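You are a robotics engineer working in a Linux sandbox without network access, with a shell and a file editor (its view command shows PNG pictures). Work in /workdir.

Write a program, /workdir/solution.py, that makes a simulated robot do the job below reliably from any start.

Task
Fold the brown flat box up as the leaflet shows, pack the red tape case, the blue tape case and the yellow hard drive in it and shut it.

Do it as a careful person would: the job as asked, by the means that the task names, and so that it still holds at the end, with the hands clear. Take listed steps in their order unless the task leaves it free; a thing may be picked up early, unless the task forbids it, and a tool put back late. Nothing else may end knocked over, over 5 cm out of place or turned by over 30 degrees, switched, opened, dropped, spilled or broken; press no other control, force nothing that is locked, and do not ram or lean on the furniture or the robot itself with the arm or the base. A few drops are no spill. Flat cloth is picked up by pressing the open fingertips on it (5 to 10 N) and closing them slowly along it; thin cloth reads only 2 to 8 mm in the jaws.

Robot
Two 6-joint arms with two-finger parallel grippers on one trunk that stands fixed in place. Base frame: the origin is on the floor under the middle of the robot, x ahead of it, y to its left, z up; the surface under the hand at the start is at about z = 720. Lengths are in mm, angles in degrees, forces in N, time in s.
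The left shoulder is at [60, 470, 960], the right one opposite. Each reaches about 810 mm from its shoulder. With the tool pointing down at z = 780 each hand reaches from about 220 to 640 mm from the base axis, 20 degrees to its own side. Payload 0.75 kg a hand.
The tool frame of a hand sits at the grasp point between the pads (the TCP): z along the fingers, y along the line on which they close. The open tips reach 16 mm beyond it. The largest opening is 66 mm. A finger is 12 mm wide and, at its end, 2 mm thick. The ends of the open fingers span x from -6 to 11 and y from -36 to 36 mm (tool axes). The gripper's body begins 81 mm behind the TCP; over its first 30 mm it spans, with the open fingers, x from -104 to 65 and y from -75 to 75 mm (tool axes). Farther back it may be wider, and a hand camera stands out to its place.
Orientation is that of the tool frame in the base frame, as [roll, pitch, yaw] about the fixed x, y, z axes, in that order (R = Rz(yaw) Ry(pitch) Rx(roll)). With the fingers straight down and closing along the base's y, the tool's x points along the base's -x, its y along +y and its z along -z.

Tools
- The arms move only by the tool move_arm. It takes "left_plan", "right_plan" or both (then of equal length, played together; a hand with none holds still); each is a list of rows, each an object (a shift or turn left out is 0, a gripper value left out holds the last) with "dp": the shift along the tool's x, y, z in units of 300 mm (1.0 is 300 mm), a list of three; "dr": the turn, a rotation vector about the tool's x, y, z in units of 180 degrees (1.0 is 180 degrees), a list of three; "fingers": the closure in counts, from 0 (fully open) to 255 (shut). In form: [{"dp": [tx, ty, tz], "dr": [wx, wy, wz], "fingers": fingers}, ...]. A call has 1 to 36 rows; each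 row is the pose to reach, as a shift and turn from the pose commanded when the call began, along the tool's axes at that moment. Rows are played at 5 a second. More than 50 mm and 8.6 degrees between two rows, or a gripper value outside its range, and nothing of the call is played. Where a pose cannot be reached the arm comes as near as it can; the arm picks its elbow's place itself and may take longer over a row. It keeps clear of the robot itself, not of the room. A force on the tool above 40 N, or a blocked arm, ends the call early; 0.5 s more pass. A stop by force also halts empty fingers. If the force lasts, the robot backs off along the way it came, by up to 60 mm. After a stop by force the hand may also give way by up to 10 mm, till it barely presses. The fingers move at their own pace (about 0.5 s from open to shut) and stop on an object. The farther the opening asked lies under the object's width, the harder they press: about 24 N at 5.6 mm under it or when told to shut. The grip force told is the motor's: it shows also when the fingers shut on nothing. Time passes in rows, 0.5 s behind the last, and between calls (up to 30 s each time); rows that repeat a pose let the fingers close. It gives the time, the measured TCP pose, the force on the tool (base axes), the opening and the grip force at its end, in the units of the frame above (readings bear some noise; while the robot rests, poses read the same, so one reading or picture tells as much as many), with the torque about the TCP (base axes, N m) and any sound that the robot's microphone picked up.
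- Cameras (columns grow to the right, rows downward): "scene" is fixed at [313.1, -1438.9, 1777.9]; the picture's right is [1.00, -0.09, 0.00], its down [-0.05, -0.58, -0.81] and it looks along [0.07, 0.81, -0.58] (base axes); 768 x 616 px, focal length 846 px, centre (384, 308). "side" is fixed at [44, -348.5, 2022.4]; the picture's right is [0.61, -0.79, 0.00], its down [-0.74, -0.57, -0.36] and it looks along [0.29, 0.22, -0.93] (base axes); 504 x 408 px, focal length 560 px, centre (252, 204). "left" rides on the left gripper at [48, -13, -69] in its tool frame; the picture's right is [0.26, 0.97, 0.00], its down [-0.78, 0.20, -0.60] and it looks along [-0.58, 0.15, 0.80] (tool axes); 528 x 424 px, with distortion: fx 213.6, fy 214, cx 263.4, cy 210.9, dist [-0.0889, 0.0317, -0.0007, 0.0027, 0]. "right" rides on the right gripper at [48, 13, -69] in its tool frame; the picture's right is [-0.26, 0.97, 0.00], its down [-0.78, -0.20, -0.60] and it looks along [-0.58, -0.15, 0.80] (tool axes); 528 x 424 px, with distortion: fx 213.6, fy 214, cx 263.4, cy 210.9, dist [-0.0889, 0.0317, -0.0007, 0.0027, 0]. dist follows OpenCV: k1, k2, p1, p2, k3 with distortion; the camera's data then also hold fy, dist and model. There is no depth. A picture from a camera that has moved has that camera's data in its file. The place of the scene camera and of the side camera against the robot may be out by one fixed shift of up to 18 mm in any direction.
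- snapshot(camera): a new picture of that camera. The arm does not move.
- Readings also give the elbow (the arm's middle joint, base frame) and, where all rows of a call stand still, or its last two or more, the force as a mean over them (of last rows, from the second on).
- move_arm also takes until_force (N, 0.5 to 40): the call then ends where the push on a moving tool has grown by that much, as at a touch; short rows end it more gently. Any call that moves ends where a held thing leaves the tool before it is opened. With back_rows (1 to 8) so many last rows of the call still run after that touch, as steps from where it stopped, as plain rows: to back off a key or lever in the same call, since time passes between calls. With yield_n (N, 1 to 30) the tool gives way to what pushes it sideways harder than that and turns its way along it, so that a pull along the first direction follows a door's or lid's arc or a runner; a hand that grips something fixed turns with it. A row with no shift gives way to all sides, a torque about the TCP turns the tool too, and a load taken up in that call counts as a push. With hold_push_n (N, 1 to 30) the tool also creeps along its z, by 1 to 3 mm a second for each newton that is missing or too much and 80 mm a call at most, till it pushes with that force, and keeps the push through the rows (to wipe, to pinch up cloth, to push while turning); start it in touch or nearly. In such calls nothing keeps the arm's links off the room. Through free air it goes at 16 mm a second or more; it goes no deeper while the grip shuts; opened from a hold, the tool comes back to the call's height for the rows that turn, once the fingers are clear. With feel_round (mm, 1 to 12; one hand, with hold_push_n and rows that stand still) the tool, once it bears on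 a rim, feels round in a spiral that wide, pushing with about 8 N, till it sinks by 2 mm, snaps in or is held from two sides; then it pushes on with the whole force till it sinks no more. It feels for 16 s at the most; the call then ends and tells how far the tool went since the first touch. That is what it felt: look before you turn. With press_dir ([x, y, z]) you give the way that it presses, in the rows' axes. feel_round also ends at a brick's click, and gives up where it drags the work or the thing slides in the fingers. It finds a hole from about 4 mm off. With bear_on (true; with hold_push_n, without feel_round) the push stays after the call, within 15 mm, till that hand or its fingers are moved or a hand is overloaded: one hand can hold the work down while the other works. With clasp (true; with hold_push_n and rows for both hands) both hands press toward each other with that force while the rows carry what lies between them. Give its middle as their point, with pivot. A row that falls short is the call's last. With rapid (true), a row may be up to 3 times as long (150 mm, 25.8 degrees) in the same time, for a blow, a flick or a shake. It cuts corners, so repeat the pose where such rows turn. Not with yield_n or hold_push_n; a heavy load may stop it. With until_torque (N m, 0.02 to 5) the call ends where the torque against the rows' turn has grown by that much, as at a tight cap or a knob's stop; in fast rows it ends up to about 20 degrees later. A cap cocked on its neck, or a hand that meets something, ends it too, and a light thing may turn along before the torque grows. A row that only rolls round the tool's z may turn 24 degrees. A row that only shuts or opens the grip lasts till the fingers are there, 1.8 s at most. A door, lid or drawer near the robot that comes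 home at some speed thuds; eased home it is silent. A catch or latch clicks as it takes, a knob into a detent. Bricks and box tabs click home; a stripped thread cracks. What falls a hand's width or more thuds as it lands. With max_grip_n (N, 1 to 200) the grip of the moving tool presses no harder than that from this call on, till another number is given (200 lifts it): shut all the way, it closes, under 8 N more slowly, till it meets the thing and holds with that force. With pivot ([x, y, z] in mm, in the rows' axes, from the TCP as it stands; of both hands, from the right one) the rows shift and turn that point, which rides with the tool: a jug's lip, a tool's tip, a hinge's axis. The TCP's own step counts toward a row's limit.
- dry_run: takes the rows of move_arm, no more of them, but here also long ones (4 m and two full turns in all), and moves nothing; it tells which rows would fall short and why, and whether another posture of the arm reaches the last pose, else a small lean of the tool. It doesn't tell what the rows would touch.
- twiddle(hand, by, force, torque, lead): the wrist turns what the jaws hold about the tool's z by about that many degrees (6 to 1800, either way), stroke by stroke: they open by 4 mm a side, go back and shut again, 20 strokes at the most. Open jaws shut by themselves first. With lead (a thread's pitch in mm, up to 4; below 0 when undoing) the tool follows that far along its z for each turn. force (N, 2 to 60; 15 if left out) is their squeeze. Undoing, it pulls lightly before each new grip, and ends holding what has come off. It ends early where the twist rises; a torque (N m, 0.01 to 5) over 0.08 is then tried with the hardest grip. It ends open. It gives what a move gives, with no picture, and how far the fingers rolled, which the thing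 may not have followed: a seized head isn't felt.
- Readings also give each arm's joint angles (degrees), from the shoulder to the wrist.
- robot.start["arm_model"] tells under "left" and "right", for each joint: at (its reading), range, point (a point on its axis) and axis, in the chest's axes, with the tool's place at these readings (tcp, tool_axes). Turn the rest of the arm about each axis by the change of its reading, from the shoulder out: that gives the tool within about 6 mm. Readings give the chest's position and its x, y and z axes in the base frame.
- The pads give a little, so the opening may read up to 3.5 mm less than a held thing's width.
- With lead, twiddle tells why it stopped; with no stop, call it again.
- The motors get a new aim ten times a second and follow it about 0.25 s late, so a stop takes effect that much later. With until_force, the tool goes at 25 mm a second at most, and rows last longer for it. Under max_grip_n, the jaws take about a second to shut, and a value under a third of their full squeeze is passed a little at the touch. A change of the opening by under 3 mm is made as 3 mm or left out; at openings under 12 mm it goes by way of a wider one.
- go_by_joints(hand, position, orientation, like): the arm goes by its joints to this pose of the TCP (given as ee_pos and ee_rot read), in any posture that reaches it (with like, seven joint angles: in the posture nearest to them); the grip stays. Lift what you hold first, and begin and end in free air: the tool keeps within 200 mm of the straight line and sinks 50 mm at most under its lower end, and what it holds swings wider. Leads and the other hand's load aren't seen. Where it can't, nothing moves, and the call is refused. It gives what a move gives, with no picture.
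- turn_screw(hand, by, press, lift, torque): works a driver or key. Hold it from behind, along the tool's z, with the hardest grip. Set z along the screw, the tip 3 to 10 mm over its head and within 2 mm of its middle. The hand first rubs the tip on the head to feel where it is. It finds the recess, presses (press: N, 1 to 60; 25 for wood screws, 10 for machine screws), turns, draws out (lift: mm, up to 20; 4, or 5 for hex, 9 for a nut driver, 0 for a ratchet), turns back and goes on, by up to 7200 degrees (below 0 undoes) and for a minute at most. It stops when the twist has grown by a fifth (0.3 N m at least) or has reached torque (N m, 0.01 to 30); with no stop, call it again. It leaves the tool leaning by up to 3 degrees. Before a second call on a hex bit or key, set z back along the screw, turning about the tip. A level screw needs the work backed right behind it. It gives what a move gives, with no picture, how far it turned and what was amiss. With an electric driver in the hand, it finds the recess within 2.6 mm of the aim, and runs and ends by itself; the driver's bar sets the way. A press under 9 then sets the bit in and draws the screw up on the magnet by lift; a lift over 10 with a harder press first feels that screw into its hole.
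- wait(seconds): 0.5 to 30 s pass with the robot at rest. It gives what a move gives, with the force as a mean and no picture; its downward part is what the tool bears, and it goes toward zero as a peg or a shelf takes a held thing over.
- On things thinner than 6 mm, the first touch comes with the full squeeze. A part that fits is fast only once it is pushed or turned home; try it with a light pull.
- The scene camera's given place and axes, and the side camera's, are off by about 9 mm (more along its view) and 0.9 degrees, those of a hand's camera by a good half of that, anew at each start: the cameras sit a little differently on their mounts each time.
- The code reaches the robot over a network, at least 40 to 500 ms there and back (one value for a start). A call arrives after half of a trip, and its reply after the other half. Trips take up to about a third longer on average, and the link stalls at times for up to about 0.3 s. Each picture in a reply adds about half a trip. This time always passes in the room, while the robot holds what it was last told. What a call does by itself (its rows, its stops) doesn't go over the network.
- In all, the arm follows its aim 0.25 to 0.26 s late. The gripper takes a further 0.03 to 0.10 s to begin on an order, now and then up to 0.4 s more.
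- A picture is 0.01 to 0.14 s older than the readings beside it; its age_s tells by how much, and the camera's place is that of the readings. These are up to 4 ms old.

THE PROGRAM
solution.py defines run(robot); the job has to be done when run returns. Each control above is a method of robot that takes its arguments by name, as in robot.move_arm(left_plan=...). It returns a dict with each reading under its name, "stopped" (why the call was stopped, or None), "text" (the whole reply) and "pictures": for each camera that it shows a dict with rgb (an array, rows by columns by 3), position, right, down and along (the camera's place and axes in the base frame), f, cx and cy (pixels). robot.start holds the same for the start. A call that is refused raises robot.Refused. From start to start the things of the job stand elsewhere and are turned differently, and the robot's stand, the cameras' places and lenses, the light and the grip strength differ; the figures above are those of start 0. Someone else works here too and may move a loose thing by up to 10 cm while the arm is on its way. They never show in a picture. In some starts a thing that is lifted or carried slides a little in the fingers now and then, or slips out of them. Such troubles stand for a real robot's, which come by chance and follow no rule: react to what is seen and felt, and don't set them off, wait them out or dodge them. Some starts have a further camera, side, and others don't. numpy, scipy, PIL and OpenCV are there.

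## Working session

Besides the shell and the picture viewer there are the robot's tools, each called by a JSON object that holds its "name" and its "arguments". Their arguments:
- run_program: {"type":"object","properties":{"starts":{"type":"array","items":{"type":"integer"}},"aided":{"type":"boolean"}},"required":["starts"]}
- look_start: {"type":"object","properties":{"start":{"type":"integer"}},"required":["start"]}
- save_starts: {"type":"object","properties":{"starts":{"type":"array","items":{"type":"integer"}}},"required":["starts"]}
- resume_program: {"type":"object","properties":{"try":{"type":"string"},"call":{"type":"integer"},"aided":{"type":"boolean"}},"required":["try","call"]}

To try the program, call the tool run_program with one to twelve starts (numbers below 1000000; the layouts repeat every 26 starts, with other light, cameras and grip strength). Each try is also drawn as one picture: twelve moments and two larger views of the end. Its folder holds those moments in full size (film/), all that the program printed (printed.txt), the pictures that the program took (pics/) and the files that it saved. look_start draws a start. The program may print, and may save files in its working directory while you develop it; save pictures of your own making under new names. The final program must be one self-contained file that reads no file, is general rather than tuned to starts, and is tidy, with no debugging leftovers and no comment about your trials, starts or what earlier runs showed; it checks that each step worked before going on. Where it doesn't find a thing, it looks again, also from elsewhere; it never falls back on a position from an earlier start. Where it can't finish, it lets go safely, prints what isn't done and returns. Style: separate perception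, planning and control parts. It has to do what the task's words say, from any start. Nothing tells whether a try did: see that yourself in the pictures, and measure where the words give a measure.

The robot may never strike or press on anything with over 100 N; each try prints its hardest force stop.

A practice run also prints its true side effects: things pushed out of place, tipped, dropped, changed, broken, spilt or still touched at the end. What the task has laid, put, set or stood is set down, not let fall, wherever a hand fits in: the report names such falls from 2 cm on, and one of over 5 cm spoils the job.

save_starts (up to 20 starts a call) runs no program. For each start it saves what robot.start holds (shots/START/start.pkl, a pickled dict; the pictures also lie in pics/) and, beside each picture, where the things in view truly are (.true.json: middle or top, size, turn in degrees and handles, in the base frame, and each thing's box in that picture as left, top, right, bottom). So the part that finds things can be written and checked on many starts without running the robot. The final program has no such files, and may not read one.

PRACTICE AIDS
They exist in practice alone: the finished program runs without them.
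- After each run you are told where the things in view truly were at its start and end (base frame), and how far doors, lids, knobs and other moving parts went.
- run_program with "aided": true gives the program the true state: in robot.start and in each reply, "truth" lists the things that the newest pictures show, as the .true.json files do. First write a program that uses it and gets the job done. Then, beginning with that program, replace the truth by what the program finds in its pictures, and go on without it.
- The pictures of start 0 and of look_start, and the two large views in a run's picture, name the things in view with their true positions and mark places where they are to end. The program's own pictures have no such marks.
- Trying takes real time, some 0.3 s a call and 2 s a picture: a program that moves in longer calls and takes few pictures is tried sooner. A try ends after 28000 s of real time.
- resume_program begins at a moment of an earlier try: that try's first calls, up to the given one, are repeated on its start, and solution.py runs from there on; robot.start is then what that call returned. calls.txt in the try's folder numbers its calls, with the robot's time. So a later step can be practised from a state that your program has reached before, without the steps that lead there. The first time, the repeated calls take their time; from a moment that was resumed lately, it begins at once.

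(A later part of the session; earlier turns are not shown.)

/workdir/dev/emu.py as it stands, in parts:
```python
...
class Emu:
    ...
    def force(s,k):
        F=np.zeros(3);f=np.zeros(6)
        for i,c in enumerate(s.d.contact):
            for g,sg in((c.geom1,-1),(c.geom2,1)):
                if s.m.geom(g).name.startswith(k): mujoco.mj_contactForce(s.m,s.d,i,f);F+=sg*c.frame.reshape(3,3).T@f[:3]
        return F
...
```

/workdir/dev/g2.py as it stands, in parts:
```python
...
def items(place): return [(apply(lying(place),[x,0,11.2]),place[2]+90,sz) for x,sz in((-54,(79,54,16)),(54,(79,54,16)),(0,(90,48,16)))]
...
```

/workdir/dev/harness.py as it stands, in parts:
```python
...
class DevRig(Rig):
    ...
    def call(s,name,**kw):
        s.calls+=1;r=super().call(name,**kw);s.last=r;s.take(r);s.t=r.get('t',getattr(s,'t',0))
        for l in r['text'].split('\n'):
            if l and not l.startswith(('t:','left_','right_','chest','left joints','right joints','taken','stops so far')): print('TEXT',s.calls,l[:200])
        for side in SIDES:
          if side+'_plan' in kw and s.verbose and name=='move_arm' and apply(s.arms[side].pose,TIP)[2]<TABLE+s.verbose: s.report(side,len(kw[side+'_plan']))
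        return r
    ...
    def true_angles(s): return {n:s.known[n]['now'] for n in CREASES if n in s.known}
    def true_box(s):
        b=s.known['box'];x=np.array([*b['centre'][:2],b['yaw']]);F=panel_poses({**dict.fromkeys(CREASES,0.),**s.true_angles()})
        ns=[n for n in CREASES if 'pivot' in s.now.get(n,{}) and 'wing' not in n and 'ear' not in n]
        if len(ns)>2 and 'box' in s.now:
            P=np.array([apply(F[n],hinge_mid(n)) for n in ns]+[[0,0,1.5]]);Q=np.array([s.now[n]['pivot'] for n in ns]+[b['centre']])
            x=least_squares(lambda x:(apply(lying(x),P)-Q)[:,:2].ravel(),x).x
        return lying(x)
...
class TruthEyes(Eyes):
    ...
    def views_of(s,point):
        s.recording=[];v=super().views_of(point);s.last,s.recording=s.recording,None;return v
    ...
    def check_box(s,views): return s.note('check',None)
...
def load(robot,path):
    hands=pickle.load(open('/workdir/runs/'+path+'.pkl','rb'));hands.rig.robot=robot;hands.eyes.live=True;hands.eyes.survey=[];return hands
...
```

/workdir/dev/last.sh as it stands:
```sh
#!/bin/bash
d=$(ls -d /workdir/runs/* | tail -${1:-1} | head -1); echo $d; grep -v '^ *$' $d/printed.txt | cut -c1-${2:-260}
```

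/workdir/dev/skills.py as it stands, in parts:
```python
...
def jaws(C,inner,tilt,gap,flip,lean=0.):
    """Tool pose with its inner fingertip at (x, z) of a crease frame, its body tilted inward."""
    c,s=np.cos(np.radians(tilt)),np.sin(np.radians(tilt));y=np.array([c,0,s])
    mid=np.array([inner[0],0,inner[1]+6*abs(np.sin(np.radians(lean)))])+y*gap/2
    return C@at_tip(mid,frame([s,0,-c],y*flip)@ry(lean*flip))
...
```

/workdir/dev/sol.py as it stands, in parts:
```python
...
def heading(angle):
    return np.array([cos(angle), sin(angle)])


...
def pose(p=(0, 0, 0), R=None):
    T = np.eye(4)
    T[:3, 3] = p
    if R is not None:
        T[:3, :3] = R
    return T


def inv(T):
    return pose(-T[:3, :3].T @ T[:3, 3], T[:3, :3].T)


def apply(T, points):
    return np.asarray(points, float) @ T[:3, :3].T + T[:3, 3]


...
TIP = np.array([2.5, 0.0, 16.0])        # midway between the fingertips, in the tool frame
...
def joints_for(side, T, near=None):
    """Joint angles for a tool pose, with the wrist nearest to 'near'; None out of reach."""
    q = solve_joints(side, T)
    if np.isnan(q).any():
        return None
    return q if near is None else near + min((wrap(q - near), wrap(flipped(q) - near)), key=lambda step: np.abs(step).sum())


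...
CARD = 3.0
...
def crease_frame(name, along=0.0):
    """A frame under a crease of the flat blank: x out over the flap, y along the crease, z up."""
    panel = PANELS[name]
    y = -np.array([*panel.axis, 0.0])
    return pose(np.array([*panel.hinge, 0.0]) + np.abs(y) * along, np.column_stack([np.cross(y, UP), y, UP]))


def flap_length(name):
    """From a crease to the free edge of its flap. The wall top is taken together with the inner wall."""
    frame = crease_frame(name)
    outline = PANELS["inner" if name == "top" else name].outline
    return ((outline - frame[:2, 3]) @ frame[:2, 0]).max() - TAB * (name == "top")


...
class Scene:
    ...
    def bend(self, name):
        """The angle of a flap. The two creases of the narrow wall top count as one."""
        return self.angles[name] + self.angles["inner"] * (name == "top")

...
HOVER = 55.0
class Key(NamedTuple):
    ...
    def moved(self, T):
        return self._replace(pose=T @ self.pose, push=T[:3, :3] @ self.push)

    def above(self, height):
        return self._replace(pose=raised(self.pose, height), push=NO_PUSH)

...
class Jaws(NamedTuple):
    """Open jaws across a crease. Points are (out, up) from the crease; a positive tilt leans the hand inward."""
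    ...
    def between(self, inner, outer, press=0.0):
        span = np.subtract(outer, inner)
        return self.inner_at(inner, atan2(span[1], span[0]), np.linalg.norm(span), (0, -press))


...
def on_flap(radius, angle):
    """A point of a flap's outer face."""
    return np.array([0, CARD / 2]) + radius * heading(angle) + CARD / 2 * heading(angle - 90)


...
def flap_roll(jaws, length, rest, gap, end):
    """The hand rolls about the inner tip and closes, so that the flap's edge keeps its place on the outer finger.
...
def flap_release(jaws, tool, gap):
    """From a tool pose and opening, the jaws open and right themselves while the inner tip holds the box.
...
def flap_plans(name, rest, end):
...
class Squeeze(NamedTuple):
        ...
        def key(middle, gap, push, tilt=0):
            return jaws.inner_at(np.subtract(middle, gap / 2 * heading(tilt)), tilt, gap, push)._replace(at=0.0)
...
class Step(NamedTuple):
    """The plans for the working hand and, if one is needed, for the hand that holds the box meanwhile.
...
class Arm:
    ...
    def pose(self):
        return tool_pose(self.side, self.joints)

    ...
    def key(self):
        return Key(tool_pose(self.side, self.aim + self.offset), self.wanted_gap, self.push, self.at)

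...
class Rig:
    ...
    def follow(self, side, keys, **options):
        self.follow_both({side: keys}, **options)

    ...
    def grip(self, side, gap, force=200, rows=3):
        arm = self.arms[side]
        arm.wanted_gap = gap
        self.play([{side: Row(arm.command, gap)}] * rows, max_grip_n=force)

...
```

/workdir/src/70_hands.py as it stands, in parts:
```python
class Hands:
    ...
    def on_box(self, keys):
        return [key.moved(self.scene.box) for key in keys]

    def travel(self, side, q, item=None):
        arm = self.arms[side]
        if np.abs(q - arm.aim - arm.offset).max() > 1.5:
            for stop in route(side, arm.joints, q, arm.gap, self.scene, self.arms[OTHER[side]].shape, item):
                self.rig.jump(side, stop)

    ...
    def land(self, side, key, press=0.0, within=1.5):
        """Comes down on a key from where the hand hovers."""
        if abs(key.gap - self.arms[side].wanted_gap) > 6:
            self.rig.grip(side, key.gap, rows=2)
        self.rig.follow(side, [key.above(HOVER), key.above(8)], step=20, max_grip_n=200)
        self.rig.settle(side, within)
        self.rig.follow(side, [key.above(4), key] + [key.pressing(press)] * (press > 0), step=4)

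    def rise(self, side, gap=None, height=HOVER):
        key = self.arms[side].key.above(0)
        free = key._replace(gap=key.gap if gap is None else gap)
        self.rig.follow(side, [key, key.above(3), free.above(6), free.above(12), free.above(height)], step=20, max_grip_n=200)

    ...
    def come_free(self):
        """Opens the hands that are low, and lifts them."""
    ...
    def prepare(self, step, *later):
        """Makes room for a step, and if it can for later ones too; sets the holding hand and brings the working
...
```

View /workdir/viz/m.png

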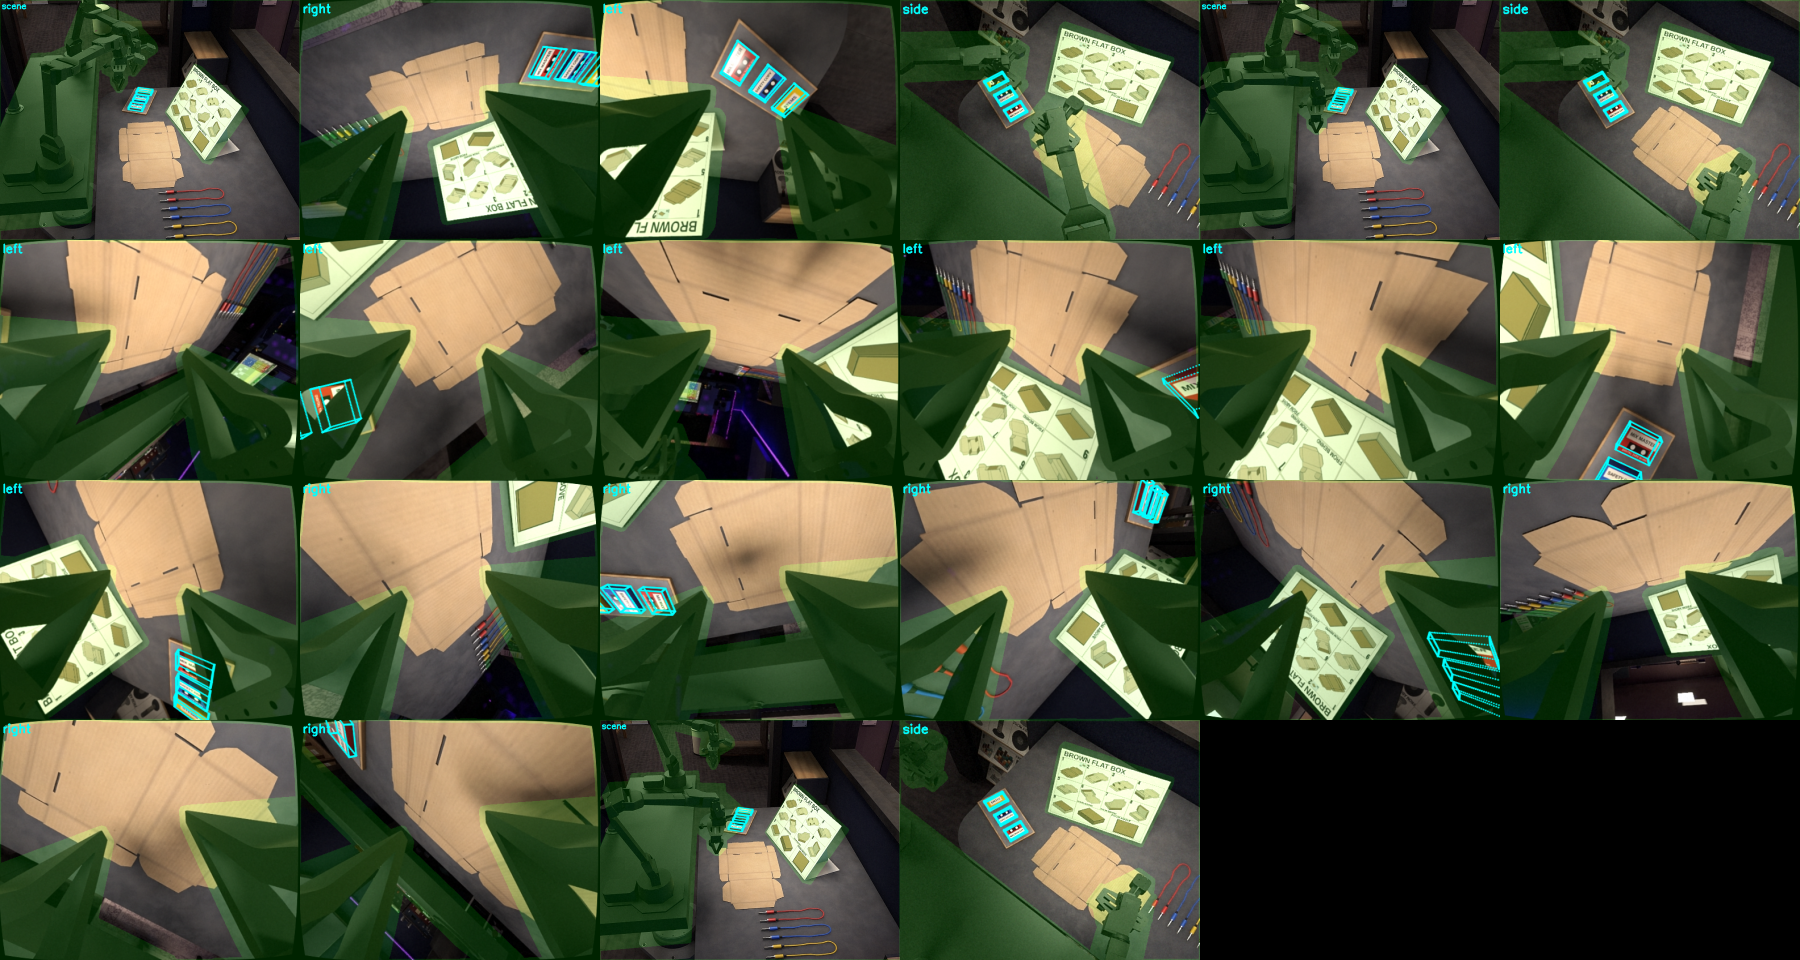

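```bash
cd /workdir; for i in 3 2 1; do dev/last.sh $i 130 | grep -v '^saved' | head -42; done
```

```text
/workdir/runs/050_start0
survey [2, 8, 7, 2] greys {'sc': array([5., 1.]), 'ri': array([4., 1.]), 'le': array([7., 4.]), 'si': array([3., 4.])} offsets [ 0
box err [-1.   0.4  0. ] items [-1.6  0.6  0.2 -0.6] [-1.7  1.5  0.4 -1.4] [-2.3  0.3  2.9 -0.1]
== done look round cpu 24 saved s0 at call 43 t 82.3
== right side 13 right 1 0
55 r3 tip [117 2 5] miss [-0 2 0] F [2 5 23] gap 55 g11 | box [443, -185] 180.0 rs=10
56 r3 tip [104 2 8] miss [-3 3 -3] F [-3 0 15] gap 30 g1 | box [435, -185] -180.0 rs=0
57 r3 tip [93 2 4] miss [4 6 -11] F [1 1 7] gap 0 g0 | box [419, -185] -179.0 
58 r3 tip [92 3 4] miss [7 5 -15] F [5 3 5] gap 0 g0 | box [419, -185] -179.0 
59 r1 tip [92 3 5] miss [6 5 -15] F [5 3 5] gap 0 g0 | box [421, -185] -179.0 
65 t122 look rs box [425, -181] -179.0 
== left side 18 right -1 0
76 r3 tip [-116 29 5] miss [0 -1 -0] F [-7 -5 15] gap 54 g15 | box [427, -180] -179.0 ls=9
77 r3 tip [-106 29 6] miss [7 -0 -4] F [2 -1 10] gap 24 g0 | box [428, -181] -179.0 ls=4
78 r3 tip [-94 30 3] miss [7 1 -12] F [-6 -6 8] gap 0 g15 | box [438, -181] -180.0 
79 r3 tip [-94 29 3] miss [8 4 -15] F [-6 -3 7] gap 0 g14 | box [434, -184] -180.0 
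80 r1 tip [-93 30 4] miss [9 6 -16] F [-3 -2 5] gap 0 g15 | box [432, -185] 180.0 
86 t158 look ls box [430, -184] -180.0 
== right wing 200 right 1 15
95 r3 tip [118 204 5] miss [4 -0 -1] F [10 -1 23] gap 27 g25 | box [429, -183] -179.0 rw=8
96 r3 tip [106 205 5] miss [3 1 -6] F [2 -0 5] gap 0 g16 | box [425, -187] 179.0 rw=0
97 r3 tip [105 204 6] miss [4 0 -8] F [3 1 1] gap 0 g16 | box [425, -187] 179.0 
98 r3 tip [101 204 7] miss [3 0 -10] F [4 1 0] gap 0 g15 | box [425, -187] 179.0 
99 r1 tip [98 204 8] miss [2 -0 -11] F [4 1 2] gap 0 g15 | box [425, -187] 179.0 
105 t192 look rw box [426, -186] 180.0 
== left wing 13 right -1 -15
116 r3 tip [-106 206 5] miss [-1 1 -1] F [-8 -0 13] gap 48 g10 | box [428, -186] 180.0 lw=9
117 r3 tip [-101 207 7] miss [4 1 -3] F [-1 -0 16] gap 29 g0 | box [428, -186] 180.0 lw=0
118 r3 tip [-86 207 4] miss [7 1 -10] F [-2 -1 11] gap 0 g14 | box [433, -188] -179.0 
119 r3 tip [-86 206 4] miss [8 1 -13] F [-6 -1 5] gap 0 g14 | box [432, -188] -180.0 
120 r1 tip [-86 206 4] miss [10 2 -14] F [-5 0 3] gap 0 g14 | box [430, -188] -180.0 
126 t228 look lw box [427, -186] 180.0 
== tuck 18 right -1 0
136 r3 tip [1 266 3] miss [4 -2 -1] F [-1 -1 7] gap 11 g1 | box [427, -192] 179.0 
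137 r3 tip [2 261 3] miss [4 0 -6] F [1 1 12] gap 0 g14 | box [427, -198] 179.0 
138 r3 tip [1 261 3] miss [7 2 -9] F [2 1 5] gap 0 g15 | box [426, -198] 179.0 
139 r3 tip [1 260 4] miss [8 2 -12] F [3 3 3] gap 0 g14 | box [426, -196] 179.0 
140 r1 tip [1 258 4] miss [8 1 -13] F [3 1 2] gap 0 g14 | box [426, -195] 179.0 
146 t264 look tu box [431, -195] 179.0 
== top 200 right 1 0
TEXT 157 stopped in row 5 (right hand): the force on the tool passed its limit at 40 N (the readings are from after the stop); the
157 r5 tip [19 -145 7] miss [-1 1 1] F [5 5 1] gap 21 g0 | box [430, -197] 179.0 
/workdir/runs/050_start1
survey [2, 8, 8, 2] greys {'sc': array([5., 1.]), 'ri': array([6., 4.]), 'le': array([5., 4.]), 'si': array([8., 5.])} offsets [ 0
box err [ 0.5 -2.3 -0.2] items [ 2.2 -3.6  2.8 -0.8] [ 2.6 -2.6  0.6 -0.5] [ 2.4 -2.6 -0.4 -0.1]
== done look round cpu 23 saved s0 at call 35 t 58.7
== right side 13 right -1 0
43 r3 tip [117 1 5] miss [0 1 -1] F [2 2 21] gap 52 g13 | box [418, -95] 174.0 rs=9
44 r3 tip [115 1 10] miss [-0 2 -0] F [3 5 22] gap 50 g12 | box [418, -95] 174.0 rs=24
45 r3 tip [114 1 9] miss [1 2 -5] F [-1 -0 15] gap 26 g0 | box [418, -96] 175.0 rs=10
46 r3 tip [103 2 3] miss [3 6 -15] F [2 2 7] gap 0 g26 | box [408, -97] 175.0 
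47 r1 tip [103 3 3] miss [5 6 -17] F [4 2 8] gap 0 g25 | box [408, -97] 175.0 
55 t106 look rs box [411, -93] 175.0 
== left side 18 right -1 15
65 r3 tip [-120 2 5] miss [-2 2 -1] F [-8 -4 14] gap 48 g11 | box [412, -93] 174.0 ls=9
66 r3 tip [-123 1 9] miss [-1 5 -3] F [-8 -6 14] gap 39 g16 | box [406, -94] 173.0 ls=18
67 r3 tip [-122 1 13] miss [-1 5 -4] F [-7 -7 14] gap 40 g16 | box [405, -94] 173.0 ls=29
68 r3 tip [-120 1 17] miss [-1 6 -3] F [-6 -5 14] gap 39 g16 | box [405, -94] 173.0 ls=40
69 r1 tip [-119 0 19] miss [-1 6 -3] F [-7 -4 18] gap 38 g16 | box [404, -95] 173.0 ls=44
75 t139 look ls box [405, -92] 174.0 ls=18
93 t159 look box [418, -79] 173.0 
== right wing 200 right 1 0
TEXT 101 stopped in row 4 (right hand): the force on the tool passed its limit at 40 N (the readings are from after the stop); the
101 r5 tip [126 205 2] miss [4 1 -3] F [-0 -1 10] gap 10 g1 | box [422, -77] 175.0 
the right wing: a move ended early: stopped in row 4 (right hand): the force on the tool passed its limit at 40 N (the readings ar
TEXT 102 right hand out of reach, approached as far as the arm can: row 10 (row 10: the arm would meet the robot's body; short by 
102 r12 tip [129 207 2] miss [-14 1 0] F [-7 -0 5] gap 54 g0 | box [416, -76] 174.0 
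right wing a move ended early: out of reach
107 t182 look box [416, -76] 174.0 
== left wing 13 right -1 -15
112 r4 tip [-106 207 10] miss [1 2 -1] F [3 1 1] gap 62 g0 | box [416, -76] 174.0 
113 r1 tip [-105 206 9] miss [1 1 -2] F [4 4 1] gap 62 g0 | box [416, -76] 174.0 
114 r1 tip [-108 206 11] miss [-1 1 0] F [4 3 1] gap 62 g0 | box [416, -76] 174.0 
115 r4 tip [-108 205 1] miss [-2 0 -2] F [-4 -2 16] gap 61 g0 | box [416, -76] 174.0 
116 r1 tip [-105 205 1] miss [-1 0 -2] F [-4 -3 18] gap 53 g11 | box [417, -77] 174.0 
117 r3 tip [-105 205 4] miss [-0 0 -2] F [-7 -4 13] gap 52 g10 | box [417, -77] 174.0 lw=9
118 r3 tip [-102 205 7] miss [2 0 -3] F [-2 -0 13] gap 42 g0 | box [417, -77] 174.0 lw=3
119 r3 tip [-87 205 5] miss [9 0 -9] F [3 -3 14] gap 12 g0 | box [422, -78] 174.0 
120 r3 tip [-83 207 3] miss [7 4 -14] F [-6 -3 4] gap 0 g26 | box [424, -80] 174.0 
121 r1 tip [-83 207 3] miss [8 4 -15] F [-4 -2 3] gap 0 g25 | box [423, -80] 174.0 
127 t214 look lw box [419, -77] 174.0 
== tuck 18 right 1 0
135 r3 tip [3 273 3] miss [2 1 -1] F [4 2 20] gap 51 g16 | box [419, -79] 174.0 tu=10
136 r3 tip [2 275 7] miss [2 4 -1] F [3 7 20] gap 43 g11 | box [419, -79] 174.0 tu=23
/workdir/runs/050_start5
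STOPPED in look round : could not make out the flat box
== right side 13 right 1 0
96 r3 tip [114 -1 5] miss [1 -0 -1] F [2 -0 18] gap 51 g12 | box [478, -233] 154.0 rs=9
97 r3 tip [104 -1 7] miss [-4 1 -3] F [-3 -0 15] gap 32 g0 | box [473, -232] 155.0 rs=0
98 r3 tip [93 0 4] miss [-1 6 -11] F [-1 2 7] gap 0 g0 | box [461, -229] 156.0 
99 r3 tip [92 0 4] miss [3 7 -15] F [2 2 5] gap 0 g0 | box [460, -229] 156.0 
100 r1 tip [92 -0 4] miss [4 7 -16] F [5 3 5] gap 0 g0 | box [460, -229] 156.0 
106 t134 look rs box [466, -224] 156.0 
== left side 18 right -1 0
117 r3 tip [-118 1 4] miss [0 0 -1] F [-6 -5 17] gap 58 g16 | box [465, -224] 156.0 ls=9
118 r3 tip [-107 0 6] miss [7 1 -4] F [2 -0 8] gap 27 g0 | box [468, -226] 155.0 ls=3
119 r3 tip [-95 0 3] miss [9 2 -12] F [-0 -6 10] gap 0 g0 | box [475, -229] 155.0 
120 r3 tip [-94 0 3] miss [7 5 -15] F [-4 -6 7] gap 0 g0 | box [473, -231] 155.0 
121 r1 tip [-94 0 4] miss [8 8 -16] F [-1 -3 5] gap 0 g0 | box [471, -232] 155.0 
127 t162 look ls box [472, -229] 155.0 
== right wing 200 right 1 15
the right wing: the finger missed the edge
141 t182 look rw box [476, -229] 157.0 
== left wing 13 right -1 -15
151 r3 tip [-107 205 5] miss [0 -0 -1] F [-8 -3 13] gap 54 g10 | box [476, -229] 157.0 lw=9
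152 r3 tip [-98 205 7] miss [6 -0 -3] F [3 0 15] gap 32 g0 | box [478, -230] 157.0 lw=0
153 r3 tip [-85 205 5] miss [8 0 -9] F [0 -3 5] gap 4 g0 | box [482, -234] 158.0 
154 r3 tip [-84 206 4] miss [8 3 -13] F [-4 -3 4] gap 0 g19 | box [481, -235] 158.0 
155 r1 tip [-83 206 5] miss [10 4 -14] F [-1 -1 0] gap 0 g19 | box [480, -235] 157.0 
161 t209 look lw box [478, -231] 157.0 
== tuck 18 right -1 0
171 r3 tip [0 273 4] miss [0 1 -1] F [1 0 18] gap 48 g16 | box [477, -233] 157.0 tu=10
172 r3 tip [-0 275 8] miss [0 4 -1] F [4 6 21] gap 41 g15 | box [477, -233] 157.0 tu=22
173 r3 tip [-0 278 10] miss [1 7 -3] F [1 8 18] gap 32 g16 | box [479, -231] 157.0 tu=29
174 r3 tip [0 276 13] miss [1 6 -3] F [3 8 16] gap 32 g17 | box [480, -230] 157.0 tu=40
175 r1 tip [-0 276 14] miss [1 7 -3] F [3 9 18] gap 32 g16 | box [480, -230] 157.0 tu=43
181 t237 look tu box [480, -229] 157.0 tu=16
196 t251 look box [452, -257] 158.0 
== top 200 right 1 0
the top: the finger missed the edge
top a pose is out of the right hand's reach
212 t267 look box [442, -281] 159.0 
```

```bash
cd /workdir; cat > solution.py <<'E'
import sys; sys.path.insert(0,'/workdir/dev')
from harness import *
def trial(hands,name,F,a=13.5,bias=0,lean=0,to=12,forces=(11,9,7,5),press=19,at=None):
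    rig,S=hands.rig,hands.scene;side='right';arm=rig.arms[side];L=flap_length(name);jaws=Jaws(crease_frame(name,0),1,lean)
    start=jaws.between((-a,CARD),(L+5,-bias))
    if at is not None: start=start._replace(at=at*start.at)
    hands.travel(side,joints_for(side,start.above(HOVER).moved(S.box).pose,arm.joints));hands.eyes.views_of(S.box[:3,3]+[0,0,2000]);hands.eyes.check_box([])
    hands.land(side,start.moved(S.box),press=12)
    def st():
        T=inv(rig.true_box()@jaws.crease)@arm.pose;i,o=apply(T,TIP+np.outer([-1,1],[0,arm.gap/2,0]))
        return '[%.1f %.1f|%.1f %.1f g%.0f z%.0f a%.1f]'%(i[0],i[2],o[0],o[2],rig.last['right_grasp_force'],arm.force[2],rig.true_angles()[name])
    print('==',F,'a',a,'bias',bias,'lean',lean,'press',press,st(),end=' ')
    rig.grip(side,0,force=F,rows=1);print(st())
    roll=flap_roll(jaws,L,0,arm.gap,180);keys=hands.on_box([k._replace(push=k.push*press/19) for t,k in roll.items() if t<=to+2.5])
    out=(S.box@jaws.crease)[:3,0];shift=pose(out*((apply(arm.pose,TIP)-apply(keys[0].pose,TIP))@out));keys=[k.moved(shift) for k in keys]
    rig.follow(side,keys,turn=5,fingers=False);print('  ',st(),end=' ');rig.call('wait',seconds=3);print(st(),end=' ')
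    for f in forces:
        if rig.true_angles()[name]<4: break
        rig.grip(side,0,force=f,rows=2);print(f,st(),end=' ')
    print()
    arm.wanted_gap=arm.gap;rig.follow(side,keys[:1],fingers=False);rig.grip(side,62);hands.rise(side)
@guard
def run(robot):
    hands=load(robot,'050_start0/s0');hands.eyes.fixed=['side'];n='right side'
    for kw in (dict(F=13),dict(F=17,forces=(14,11,9,7,5)),dict(F=13,bias=1.5),dict(F=13,bias=-1.5),dict(F=13,a=6),dict(F=13,lean=15),dict(F=13,press=12)):
        try: trial(hands,n,to=13,**kw)
        except Mishap as e: print(e);hands.come_free()
E
```

```text
(no output)
```

{"name": "resume_program", "arguments": {"try": "050_start0", "call": 43, "aided": true}}

```text
start 0: the program ran to its end; ended at 294 s after 100 calls; force stops 2, the hardest at 40 N; side effects: none; picture: runs/051_start0/film.png
truly, at the start (base frame, mm): brown flat box middle [446.0, -185.0, 721.0], turned 179.0 degrees; red tape case middle [406.0, 112.0, 740.0], turned 160.0 degrees; brown flat box inside top [446.0, -187.0, 723.0], turned 179.0 degrees; blue tape case middle [435.0, 192.0, 740.0], turned 160.0 degrees; yellow hard drive middle [465.0, 272.0, 740.0], turned 160.0 degrees; small work board middle [435.0, 192.0, 726.0], turned 160.0 degrees; brown flat box inner wall middle [447.0, -38.0, 721.0], turned to 0.0 degrees (shut 90.0, open 0.0); brown flat box wall top middle [447.0, -62.0, 721.0], turned to -0.0 degrees (shut 90.0, open 0.0); brown flat box right side middle [322.0, -184.0, 721.0], turned to 0.0 degrees (shut 90.0, open 0.0); brown flat box front wall middle [447.0, -87.0, 721.0], turned to -0.0 degrees (shut 90.0, open 0.0); brown flat box right front ear middle [324.0, -84.0, 721.0], turned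 to -0.0 degrees (shut 90.0, open 0.0); brown flat box right back ear middle [322.0, -282.0, 721.0], turned to 0.0 degrees (shut 90.0, open 0.0); brown flat box back wall middle [445.0, -284.0, 721.0], turned to -0.0 degrees (shut 90.0, open 0.0); brown flat box left front ear middle [570.0, -86.0, 721.0], turned to -0.0 degrees (shut 90.0, open 0.0); brown flat box right lid wing middle [330.0, -378.0, 721.0], turned to 0.0 degrees (shut 90.0, open 0.0); brown flat box left side middle [569.0, -187.0, 721.0], turned to 0.0 degrees (shut 90.0, open 0.0)
truly, at the end (base frame, mm): brown flat box middle [382.0, -177.0, 722.0], turned -176.0 degrees; red tape case middle [406.0, 112.0, 740.0], turned 160.0 degrees; brown flat box inside top [382.0, -179.0, 723.0], turned -176.0 degrees; blue tape case middle [435.0, 192.0, 740.0], turned 160.0 degrees; yellow hard drive middle [465.0, 272.0, 740.0], turned 160.0 degrees; brown flat box right side middle [259.0, -186.0, 722.0], turned to 0.1 degrees (shut 90.0, open 0.0); brown flat box right front ear middle [253.0, -86.0, 722.0], turned to 1.0 degrees (shut 90.0, open 0.0); brown flat box right back ear middle [266.0, -283.0, 722.0], turned to 0.4 degrees (shut 90.0, open 0.0); brown flat box front wall middle [375.0, -79.0, 722.0], turned to 0.1 degrees (shut 90.0, open 0.0); brown flat box back wall middle [389.0, -275.0, 722.0], turned to -0.0 degrees (shut 90.0, open 0.0); small work board middle [435.0, 192.0, 726.0], turned 160.0 degrees; brown flat box wall top middle [374.0, -55.0, 722.0], turned to -0.0 degrees (shut 90.0, open 0.0); brown flat box inner wall middle [372.0, -30.0, 722.0], turned to -0.0 degrees (shut 90.0, open 0.0); brown flat box right lid wing middle [283.0, -379.0, 722.0], turned to 0.2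 degrees (shut 90.0, open 0.0); brown flat box lid middle [395.0, -368.0, 722.0], turned to 0.0 degrees (shut 90.0, open 0.0); brown flat box left side middle [505.0, -169.0, 722.0], turned to 0.0 degrees (shut 90.0, open 0.0)
truly, parts that move: brown flat box inner wall turns from 90 (shut) to 0 (open) degrees: 0 at the start, 0 to 0 on the way, -0 at the end; brown flat box wall top turns from 90 (shut) to 0 (open) degrees: -0 at the start, -0 to -0 on the way, -0 at the end; brown flat box right side turns from 90 (shut) to 0 (open) degrees: 0 at the start, 0 to 14.5 on the way, 0.1 at the end; brown flat box front wall turns from 90 (shut) to 0 (open) degrees: -0 at the start, -0 to 0.1 on the way, 0.1 at the end; brown flat box right front ear turns from 90 (shut) to 0 (open) degrees: -0 at the start, -0 to 1.2 on the way, 1 at the end; brown flat box right back ear turns from 90 (shut) to 0 (open) degrees: 0 at the start, 0 to 0.4 on the way, 0.4 at the end; brown flat box back wall turns from 90 (shut) to 0 (open) degrees: -0 at the start, -0 to 0.2 on the way, -0 at the end; brown flat box left front ear turns from 90 (shut) to 0 (open) degrees: -0 at the start, -0 to -0 on the way, -0 at the end
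```

```bash
cd /workdir; dev/last.sh 1 260
```

```text
/workdir/runs/051_start0
== 13 a 13.5 bias 0 lean 0 press 19 [-14.9 3.2|46.0 0.3 g0 z17 a0.0] [-12.6 3.0|43.2 0.3 g11 z20 a0.0]
   [-12.4 3.1|42.1 10.7 g12 z19 a13.8] [-12.2 3.0|42.0 10.7 g12 z21 a13.9] 11 [-12.3 3.0|41.9 10.7 g11 z22 a13.9] 9 [-12.2 3.1|42.0 10.7 g10 z20 a13.9] 7 [-12.3 3.0|42.0 10.8 g7 z24 a14.0] 5 [-12.4 3.0|42.2 10.8 g6 z24 a13.6] 
== 17 a 13.5 bias 0 lean 0 press 19 [-13.5 3.3|48.5 0.3 g0 z20 a0.2] [-11.0 3.0|43.5 0.3 g15 z19 a0.1]
   [-10.7 3.0|42.3 10.3 g12 z20 a13.7] [-10.4 3.0|42.2 10.5 g14 z22 a13.8] 14 [-10.4 3.0|42.2 10.5 g14 z22 a13.8] 11 [-10.4 3.1|42.3 10.7 g12 z20 a13.8] 9 [-10.4 3.1|42.3 10.7 g10 z19 a13.9] 7 [-10.4 3.0|42.3 10.7 g8 z20 a13.9] 5 [-10.3 3.0|42.3 10.7 g5 z24 a1
TEXT 72 stopped in row 2 (right hand): the force on the tool passed its limit at 40 N (the readings are from after the stop); the commanded pose is now the measured one
a move ended early: stopped in row 2 (right hand): the force on the tool passed its limit at 40 N (the readings are from after the stop); the commanded pose is now the measured one
== 13 a 13.5 bias 1.5 lean 0 press 19 [-14.3 4.7|46.5 0.3 g0 z25 a0.1] [-0.4 2.8|43.0 0.1 g12 z31 a0.0]
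   [0.2 3.1|42.0 10.4 g12 z19 a14.0] [0.3 3.0|42.0 10.5 g11 z19 a14.1] 11 [0.3 3.0|42.0 10.5 g11 z22 a14.1] 9 [0.4 3.0|42.1 10.7 g10 z19 a14.3] 7 [0.4 3.0|42.1 10.7 g7 z21 a14.3] 5 [0.4 3.0|42.1 10.7 g5 z21 a14.3] 
== 13 a 13.5 bias -1.5 lean 0 press 19 [-14.5 2.9|47.6 1.3 g0 z15 a0.0] [-14.5 2.9|43.3 1.5 g11 z16 a0.1]
   [-14.4 3.2|28.7 8.7 g2 z17 a0.2] [-13.2 3.1|-13.2 3.1 g19 z16 a0.2] 
== 13 a 6 bias 0 lean 0 press 19 [-4.9 3.1|48.5 0.1 g0 z19 a0.3] [-3.2 2.7|43.1 0.1 g11 z24 a0.2]
   [-2.8 3.2|42.2 10.9 g12 z19 a14.3] [-2.7 3.2|42.2 10.9 g11 z21 a14.4] 11 [-2.7 3.2|42.2 10.9 g12 z21 a14.4] 9 [-2.8 3.2|42.1 11.0 g10 z25 a14.5] 7 [-2.9 3.2|42.0 11.0 g7 z29 a14.4] 5 [-2.7 3.1|42.2 11.0 g5 z24 a14.4] 
== 13 a 13.5 bias 0 lean 15 press 19 [-13.6 4.5|48.2 1.6 g0 z17 a0.2] [-10.8 3.8|43.4 1.5 g11 z22 a0.1]
   [-9.4 4.2|42.2 11.2 g11 z19 a13.0] [-7.3 4.0|42.2 11.3 g12 z21 a12.9] 11 [-7.3 4.0|42.2 11.3 g11 z21 a12.9] 9 [-7.4 4.0|42.1 11.3 g9 z23 a13.0] 7 [-7.4 4.1|42.3 11.4 g7 z19 a13.0] 5 [-7.4 4.1|42.3 11.4 g5 z21 a12.9] 
TEXT 127 stopped in row 1 (right hand): the force on the tool passed its limit at 40 N (the readings are from after the stop); the commanded pose is now the measured one
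a move ended early: stopped in row 1 (right hand): the force on the tool passed its limit at 40 N (the readings are from after the stop); the commanded pose is now the measured one
== 13 a 13.5 bias 0 lean 0 press 12 [-12.7 3.2|48.5 0.3 g0 z17 a0.1] [-11.5 3.0|43.5 0.3 g12 z20 a0.0]
   [-8.6 3.1|41.9 10.3 g11 z14 a14.0] [-8.4 3.1|42.1 10.4 g11 z17 a14.0] 11 [-8.4 3.1|42.0 10.4 g12 z18 a14.0] 9 [-8.4 3.0|42.1 10.4 g10 z16 a14.1] 7 [-8.4 3.0|42.1 10.4 g7 z16 a14.1] 5 [-8.4 3.1|42.1 10.6 g5 z17 a13.5] 
```

```bash
cd /workdir; cat > solution.py <<'E'
import sys; sys.path.insert(0,'/workdir/dev')
from harness import *
def trial(hands,name,F,a=13.5,bias=0,lean=0,stops=(45,),press=19,along=0,flip=1,turn=5,pitch=4.7):
    rig,S=hands.rig,hands.scene;side='right';arm=rig.arms[side];L=flap_length(name);jaws=Jaws(crease_frame(name,along),flip,lean)
    start=jaws.between((-a,CARD),(L+5,-bias))
    hands.travel(side,joints_for(side,start.above(HOVER).moved(S.box).pose,arm.joints));hands.eyes.views_of(S.box[:3,3]+[0,0,2000]);hands.eyes.check_box([])
    hands.land(side,start.moved(S.box),press=9)
    def st():
        T=inv(rig.true_box()@jaws.crease)@arm.pose;i,o=apply(T,TIP+np.outer([-1,1],[0,flip*arm.gap/2,0]));t=rig.true_angles()[name];p=o[[0,2]]-[0,1.5]
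        return '[%.1f %.1f|r%.1f h%.1f g%.0f z%.0f a%.1f]'%(i[0],i[2],p@heading(t),p@heading(t+90)+1.5,rig.last['right_grasp_force'],arm.force[2],t)
    print('==',name,F,'a',a,'bias',bias,'lean',lean,'press',press,st(),end=' ')
    rig.grip(side,0,force=F,rows=1);print(st())
    inner=np.array([L-arm.gap,CARD]);key=lambda t:jaws.between(inner,on_flap(L,t),press).moved(S.box)
    out=(S.box@jaws.crease)[:3,0];shift=pose(out*((apply(arm.pose,TIP)-apply(key(0).pose,TIP))@out));last=0
    for t in stops:
        rig.follow(side,[key(u).moved(shift) for u in np.linspace(last,t,int(np.ceil((t-last)/pitch))+1)[last>0:]],turn=9,fingers=False);last=t;print(t,st(),end=' ')
        if arm.gap<L-8: break
    print()
    arm.wanted_gap=arm.gap;rig.follow(side,hands.on_box(flap_release(jaws,inv(S.box)@arm.pose,arm.gap)),max_grip_n=200);hands.rise(side)
@guard
def run(robot):
    hands=load(robot,'050_start0/s0');hands.eyes.fixed=['side']
    for n,kw in (('right side',dict(F=13,stops=range(10,46,3))),('left side',dict(F=13,flip=-1,along=30)),('tuck',dict(F=7,flip=-1,stops=range(10,46,5))),('top',dict(F=13,a=5,stops=range(10,46,5)))):
        try: trial(hands,n,**kw)
        except Mishap as e: print(e);hands.come_free()
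E
```

```text
(no output)
```

{"name": "resume_program", "arguments": {"try": "050_start0", "call": 43, "aided": true}}

```text
start 0: the program ran to its end; ended at 194 s after 51 calls; force stops 1, the hardest at 40 N; side effects: none; picture: runs/052_start0/film.png
truly, at the start (base frame, mm): brown flat box middle [446.0, -185.0, 721.0], turned 179.0 degrees; red tape case middle [406.0, 112.0, 740.0], turned 160.0 degrees; brown flat box inside top [446.0, -187.0, 723.0], turned 179.0 degrees; blue tape case middle [435.0, 192.0, 740.0], turned 160.0 degrees; yellow hard drive middle [465.0, 272.0, 740.0], turned 160.0 degrees; small work board middle [435.0, 192.0, 726.0], turned 160.0 degrees; brown flat box inner wall middle [447.0, -38.0, 721.0], turned to 0.0 degrees (shut 90.0, open 0.0); brown flat box wall top middle [447.0, -62.0, 721.0], turned to -0.0 degrees (shut 90.0, open 0.0); brown flat box right side middle [322.0, -184.0, 721.0], turned to 0.0 degrees (shut 90.0, open 0.0); brown flat box front wall middle [447.0, -87.0, 721.0], turned to -0.0 degrees (shut 90.0, open 0.0); brown flat box right front ear middle [324.0, -84.0, 721.0], turned to -0.0 degrees (shut 90.0, open 0.0); brown flat box right back ear middle [322.0, -282.0, 721.0], turned to 0.0 degrees (shut 90.0, open 0.0); brown flat box back wall middle [445.0, -284.0, 721.0], turned to -0.0 degrees (shut 90.0, open 0.0); brown flat box left front ear middle [570.0, -86.0, 721.0], turned to -0.0 degrees (shut 90.0, open 0.0); brown flat box right lid wing middle [330.0, -378.0, 721.0], turned to 0.0 degrees (shut 90.0, open 0.0); brown flat box left side middle [569.0, -187.0, 721.0], turned to 0.0 degrees (shut 90.0, open 0.0)
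truly, at the end (base frame, mm): brown flat box middle [439.0, -193.0, 722.0], turned 180.0 degrees; red tape case middle [406.0, 112.0, 740.0], turned 160.0 degrees; brown flat box inside top [439.0, -194.0, 723.0], turned 180.0 degrees; blue tape case middle [435.0, 192.0, 740.0], turned 160.0 degrees; yellow hard drive middle [465.0, 272.0, 740.0], turned 160.0 degrees; brown flat box inner wall middle [439.0, -45.0, 725.0], turned to 10.2 degrees (shut 90.0, open 0.0); brown flat box wall top middle [439.0, -69.0, 722.0], turned to 0.6 degrees (shut 90.0, open 0.0); brown flat box front wall middle [439.0, -94.0, 722.0], turned to -0.1 degrees (shut 90.0, open 0.0); brown flat box left front ear middle [562.0, -92.0, 725.0], turned to 0.2 degrees (shut 90.0, open 0.0); brown flat box right front ear middle [316.0, -92.0, 722.0], turned to 0.3 degrees (shut 90.0, open 0.0); small work board middle [435.0, 192.0, 726.0], turned 160.0 degrees; brown flat box left side middle [562.0, -193.0, 724.0], turned to 7.7 degrees (shut 90.0, open 0.0); brown flat box right side middle [316.0, -193.0, 722.0], turned to 0.4 degrees (shut 90.0, open 0.0); brown flat box back wall middle [439.0, -291.0, 722.0], turned to 0.0 degrees (shut 90.0, open 0.0); box leaflet middle [721.0, -109.0, 853.0], turned -73.0 degrees; brown flat box left back ear middle [562.0, -290.0, 725.0], turned to 0.5 degrees (shut 90.0, open 0.0)
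truly, parts that move: brown flat box inner wall turns from 90 (shut) to 0 (open) degrees: 0 at the start, 0 to 28.7 on the way, 10.2 at the end; brown flat box wall top turns from 90 (shut) to 0 (open) degrees: -0 at the start, -0 to 11.2 on the way, 0.6 at the end; brown flat box right side turns from 90 (shut) to 0 (open) degrees: 0 at the start, 0 to 12.8 on the way, 0.4 at the end; brown flat box front wall turns from 90 (shut) to 0 (open) degrees: -0 at the start, -0.2 to 0.5 on the way, -0.1 at the end; brown flat box right front ear turns from 90 (shut) to 0 (open) degrees: -0 at the start, -0 to 0.4 on the way, 0.3 at the end; brown flat box right back ear turns from 90 (shut) to 0 (open) degrees: 0 at the start, 0 to 0.4 on the way, 0.4 at the end; brown flat box back wall turns from 90 (shut) to 0 (open) degrees: -0 at the start, -0 to 0.2 on the way, 0 at the end; brown flat box left front ear turns from 90 (shut) to 0 (open) degrees: -0 at the start, -0 to 0.2 on the way, 0.2 at the end
```

```bash
cd /workdir; dev/last.sh 1 600
```

```text
/workdir/runs/052_start0
== right side 13 a 13.5 bias 0 lean 0 press 19 [-12.7 2.9|r49.4 h0.0 g0 z14 a0.0] [-12.6 2.8|r43.2 h0.2 g12 z16 a0.1]
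10 [-12.3 3.2|r43.3 h0.2 g12 z21 a10.1] 13 [-12.4 3.0|r43.1 h0.1 g12 z19 a12.8] 16 [-12.3 3.1|r28.2 h9.8 g1 z18 a0.1] 19 [-11.6 3.3|r-1.0 h5.6 g1 z15 a0.2] 
TEXT 54 stopped in row 2 (right hand): the force on the tool passed its limit at 40 N (the readings are from after the stop); the commanded pose is now the measured one
a move ended early: stopped in row 2 (right hand): the force on the tool passed its limit at 40 N (the readings are from after the stop); the commanded pose is now the measured one
== left side 13 a 13.5 bias 0 lean 0 press 19 [-12.0 2.7|r49.8 h0.0 g0 z18 a0.1] [-10.8 2.7|r42.0 h-0.0 g11 z19 a0.4]
45 [-6.3 4.1|r1.0 h8.2 g0 z6 a7.6] 
== tuck 7 a 13.5 bias 0 lean 0 press 19 [-12.7 2.8|r42.6 h-0.2 g0 z19 a0.0] [-11.9 2.6|r34.7 h-0.1 g7 z16 a0.1]
10 [-12.1 2.8|r31.3 h5.7 g3 z11 a0.6] 15 [-11.8 2.8|r10.7 h5.9 g1 z13 a0.6] 
== top 13 a 5 bias 0 lean 0 press 19 [-3.6 2.9|r53.3 h-0.3 g0 z17 a0.4] [-3.4 2.9|r47.5 h-0.2 g12 z20 a0.6]
10 [-3.3 2.9|r47.3 h3.4 g12 z17 a5.8] 15 [-3.4 3.2|r47.0 h5.5 g10 z15 a8.6] 20 [2.2 3.7|r47.0 h7.3 g6 z10 a10.6] 25 [3.3 3.5|r46.5 h10.3 g12 z16 a10.1] 30 [3.2 3.5|r45.5 h12.9 g11 z16 a11.2] 35 [2.9 3.8|r44.0 h16.7 g12 z16 a11.2] 40 [3.2 3.9|r42.6 h20.0 g12 z15 a11.2] 45 [2.3 3.7|r15.9 h14.4 g0 z6 a0.2] 
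```

```bash
cd /workdir; cat > dev/x1.py <<'E'
from harness import *
def trial(hands,name,F,a=13.5,bias=0,stops=(45,),press=19,inward=7,pitch=4.7):
    rig,S=hands.rig,hands.scene;L=flap_length(name)
    plan=hands.prepare(Step(list(flap_plans(name,0,60))));side,jaws=plan.side,plan.style;arm=rig.arms[side];flip=jaws.flip
    start=jaws.between((-a,CARD),(L+5,-bias))
    hands.land(side,start.moved(S.box),press=9);B0=rig.true_box()
    def st():
        B=rig.true_box();T=inv(B@jaws.crease)@arm.pose;i,o=apply(T,TIP+np.outer([-1,1],[0,flip*arm.gap/2,0]));t=rig.true_angles()[name]+rig.true_angles()['inner']*(name=='top');p=o[[0,2]]-[0,1.5]
        return '[%.0f|r%.0f h%.1f z%.0f b%.0f a%.0f]'%(i[0],p@heading(t),p@heading(t+90)+1.5,arm.force[2],(B-B0)[:3,3]@(B@jaws.crease)[:3,0],t)
    print('==',name,side[0],jaws.lean,'F',F,'in',inward,st(),end=' ')
    rig.grip(side,0,force=F,rows=1);print(st(),end=' ')
    if arm.gap>L-8:
      inner=np.array([L-arm.gap,CARD]);key=lambda t:jaws.between(inner,on_flap(L,t))._replace(push=jaws.crease[:3,:3]@[-inward,0,-press]).moved(S.box)
      out=(S.box@jaws.crease)[:3,0];shift=pose(out*((apply(arm.pose,TIP)-apply(key(0).pose,TIP))@out));last=0;S.box=shift@S.box
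      for t in stops:
        rig.follow(side,[key(u) for u in np.linspace(last,t,int(np.ceil((t-last)/pitch))+1)[last>0:]],turn=9,fingers=False);last=t;print(t,st(),end=' ')
        if arm.gap<L-12: break
    arm.wanted_gap=arm.gap
    if arm.gap>14: rig.follow(side,hands.on_box(flap_release(jaws,inv(S.box)@arm.pose,arm.gap)),max_grip_n=200)
    hands.rise(side);hands.eyes.views_of(S.box[:3,3]+[0,0,2000]);hands.eyes.check_box([]);print('rest %.0f'%S.bend(name))
def series(hands,**kw):
    hands.eyes.fixed=['scene']
    for n in ('right side','left side','tuck','left wing','right wing','top'):
        try: trial(hands,n,**kw)
        except Mishap as e: print(n,str(e)[:80]);hands.come_free()
E
cat > solution.py <<'E'
import sys; sys.path.insert(0,'/workdir/dev')
from x1 import *
@guard
def run(robot):
    series(load(robot,'050_start0/s0'),F=17,stops=(14,45))
E
```

```text
(no output)
```

{"name": "resume_program", "arguments": {"try": "050_start0", "call": 43, "aided": true}}

```text
start 0: the program ran to its end; ended at 253 s after 89 calls; force stops 0; side effects: none; picture: runs/053_start0/film.png
truly, at the start (base frame, mm): brown flat box middle [446.0, -185.0, 721.0], turned 179.0 degrees; red tape case middle [406.0, 112.0, 740.0], turned 160.0 degrees; brown flat box inside top [446.0, -187.0, 723.0], turned 179.0 degrees; blue tape case middle [435.0, 192.0, 740.0], turned 160.0 degrees; yellow hard drive middle [465.0, 272.0, 740.0], turned 160.0 degrees; small work board middle [435.0, 192.0, 726.0], turned 160.0 degrees; brown flat box inner wall middle [447.0, -38.0, 721.0], turned to 0.0 degrees (shut 90.0, open 0.0); brown flat box wall top middle [447.0, -62.0, 721.0], turned to -0.0 degrees (shut 90.0, open 0.0); brown flat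 box right side middle [322.0, -184.0, 721.0], turned to 0.0 degrees (shut 90.0, open 0.0); brown flat box front wall middle [447.0, -87.0, 721.0], turned to -0.0 degrees (shut 90.0, open 0.0); brown flat box right front ear middle [324.0, -84.0, 721.0], turned to -0.0 degrees (shut 90.0, open 0.0); brown flat box right back ear middle [322.0, -282.0, 721.0], turned to 0.0 degrees (shut 90.0, open 0.0); brown flat box back wall middle [445.0, -284.0, 721.0], turned to -0.0 degrees (shut 90.0, open 0.0); brown flat box left front ear middle [570.0, -86.0, 721.0], turned to -0.0 degrees (shut 90.0, open 0.0); brown flat box right lid wing middle [330.0, -378.0, 721.0], turned to 0.0 degrees (shut 90.0, open 0.0); brown flat box left side middle [569.0, -187.0, 721.0], turned to 0.0 degrees (shut 90.0, open 0.0)
truly, at the end (base frame, mm): brown flat box middle [439.0, -186.0, 722.0], turned 177.0 degrees; red tape case middle [406.0, 112.0, 740.0], turned 160.0 degrees; brown flat box inside top [438.0, -188.0, 723.0], turned 177.0 degrees; blue tape case middle [435.0, 192.0, 740.0], turned 160.0 degrees; yellow hard drive middle [465.0, 272.0, 740.0], turned 160.0 degrees; brown flat box wall top middle [444.0, -63.0, 722.0], turned to 2.8 degrees (shut 90.0, open 0.0); brown flat box inner wall middle [446.0, -39.0, 722.0], turned to -1.3 degrees (shut 90.0, open 0.0); brown flat box front wall middle [443.0, -88.0, 722.0], turned to -0.1 degrees (shut 90.0, open 0.0); brown flat box right front ear middle [321.0, -80.0, 725.0], turned to -0.0 degrees (shut 90.0, open 0.0); brown flat box left front ear middle [566.0, -92.0, 725.0], turned to -0.0 degrees (shut 90.0, open 0.0); brown flat box right side middle [316.0, -180.0, 725.0], turned to 9.5 degrees (shut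 90.0, open 0.0); brown flat box left side middle [561.0, -192.0, 725.0], turned to 9.5 degrees (shut 90.0, open 0.0); brown flat box back wall middle [434.0, -284.0, 722.0], turned to 0.0 degrees (shut 90.0, open 0.0); brown flat box right back ear middle [311.0, -278.0, 725.0], turned to 0.1 degrees (shut 90.0, open 0.0); small work board middle [435.0, 192.0, 726.0], turned 160.0 degrees; brown flat box left back ear middle [556.0, -290.0, 725.0], turned to 0.1 degrees (shut 90.0, open 0.0)
truly, parts that move: brown flat box inner wall turns from 90 (shut) to 0 (open) degrees: 0 at the start, -1.3 to 7.3 on the way, -1.3 at the end; brown flat box wall top turns from 90 (shut) to 0 (open) degrees: -0 at the start, -0 to 7.8 on the way, 2.8 at the end; brown flat box right side turns from 90 (shut) to 0 (open) degrees: 0 at the start, 0 to 13.6 on the way, 9.5 at the end; brown flat box front wall turns from 90 (shut) to 0 (open) degrees: -0 at the start, -0.1 to 0.5 on the way, -0.1 at the end; brown flat box right front ear turns from 90 (shut) to 0 (open) degrees: -0 at the start, -0 to -0 on the way, -0 at the end; brown flat box right back ear turns from 90 (shut) to 0 (open) degrees: 0 at the start, 0 to 0.1 on the way, 0.1 at the end; brown flat box back wall turns from 90 (shut) to 0 (open) degrees: -0 at the start, -0.1 to 0.2 on the way, 0 at the end; brown flat box left front ear turns from 90 (shut) to 0 (open) degrees: -0 at the start, -0 to -0 on the way, -0 at the end
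```

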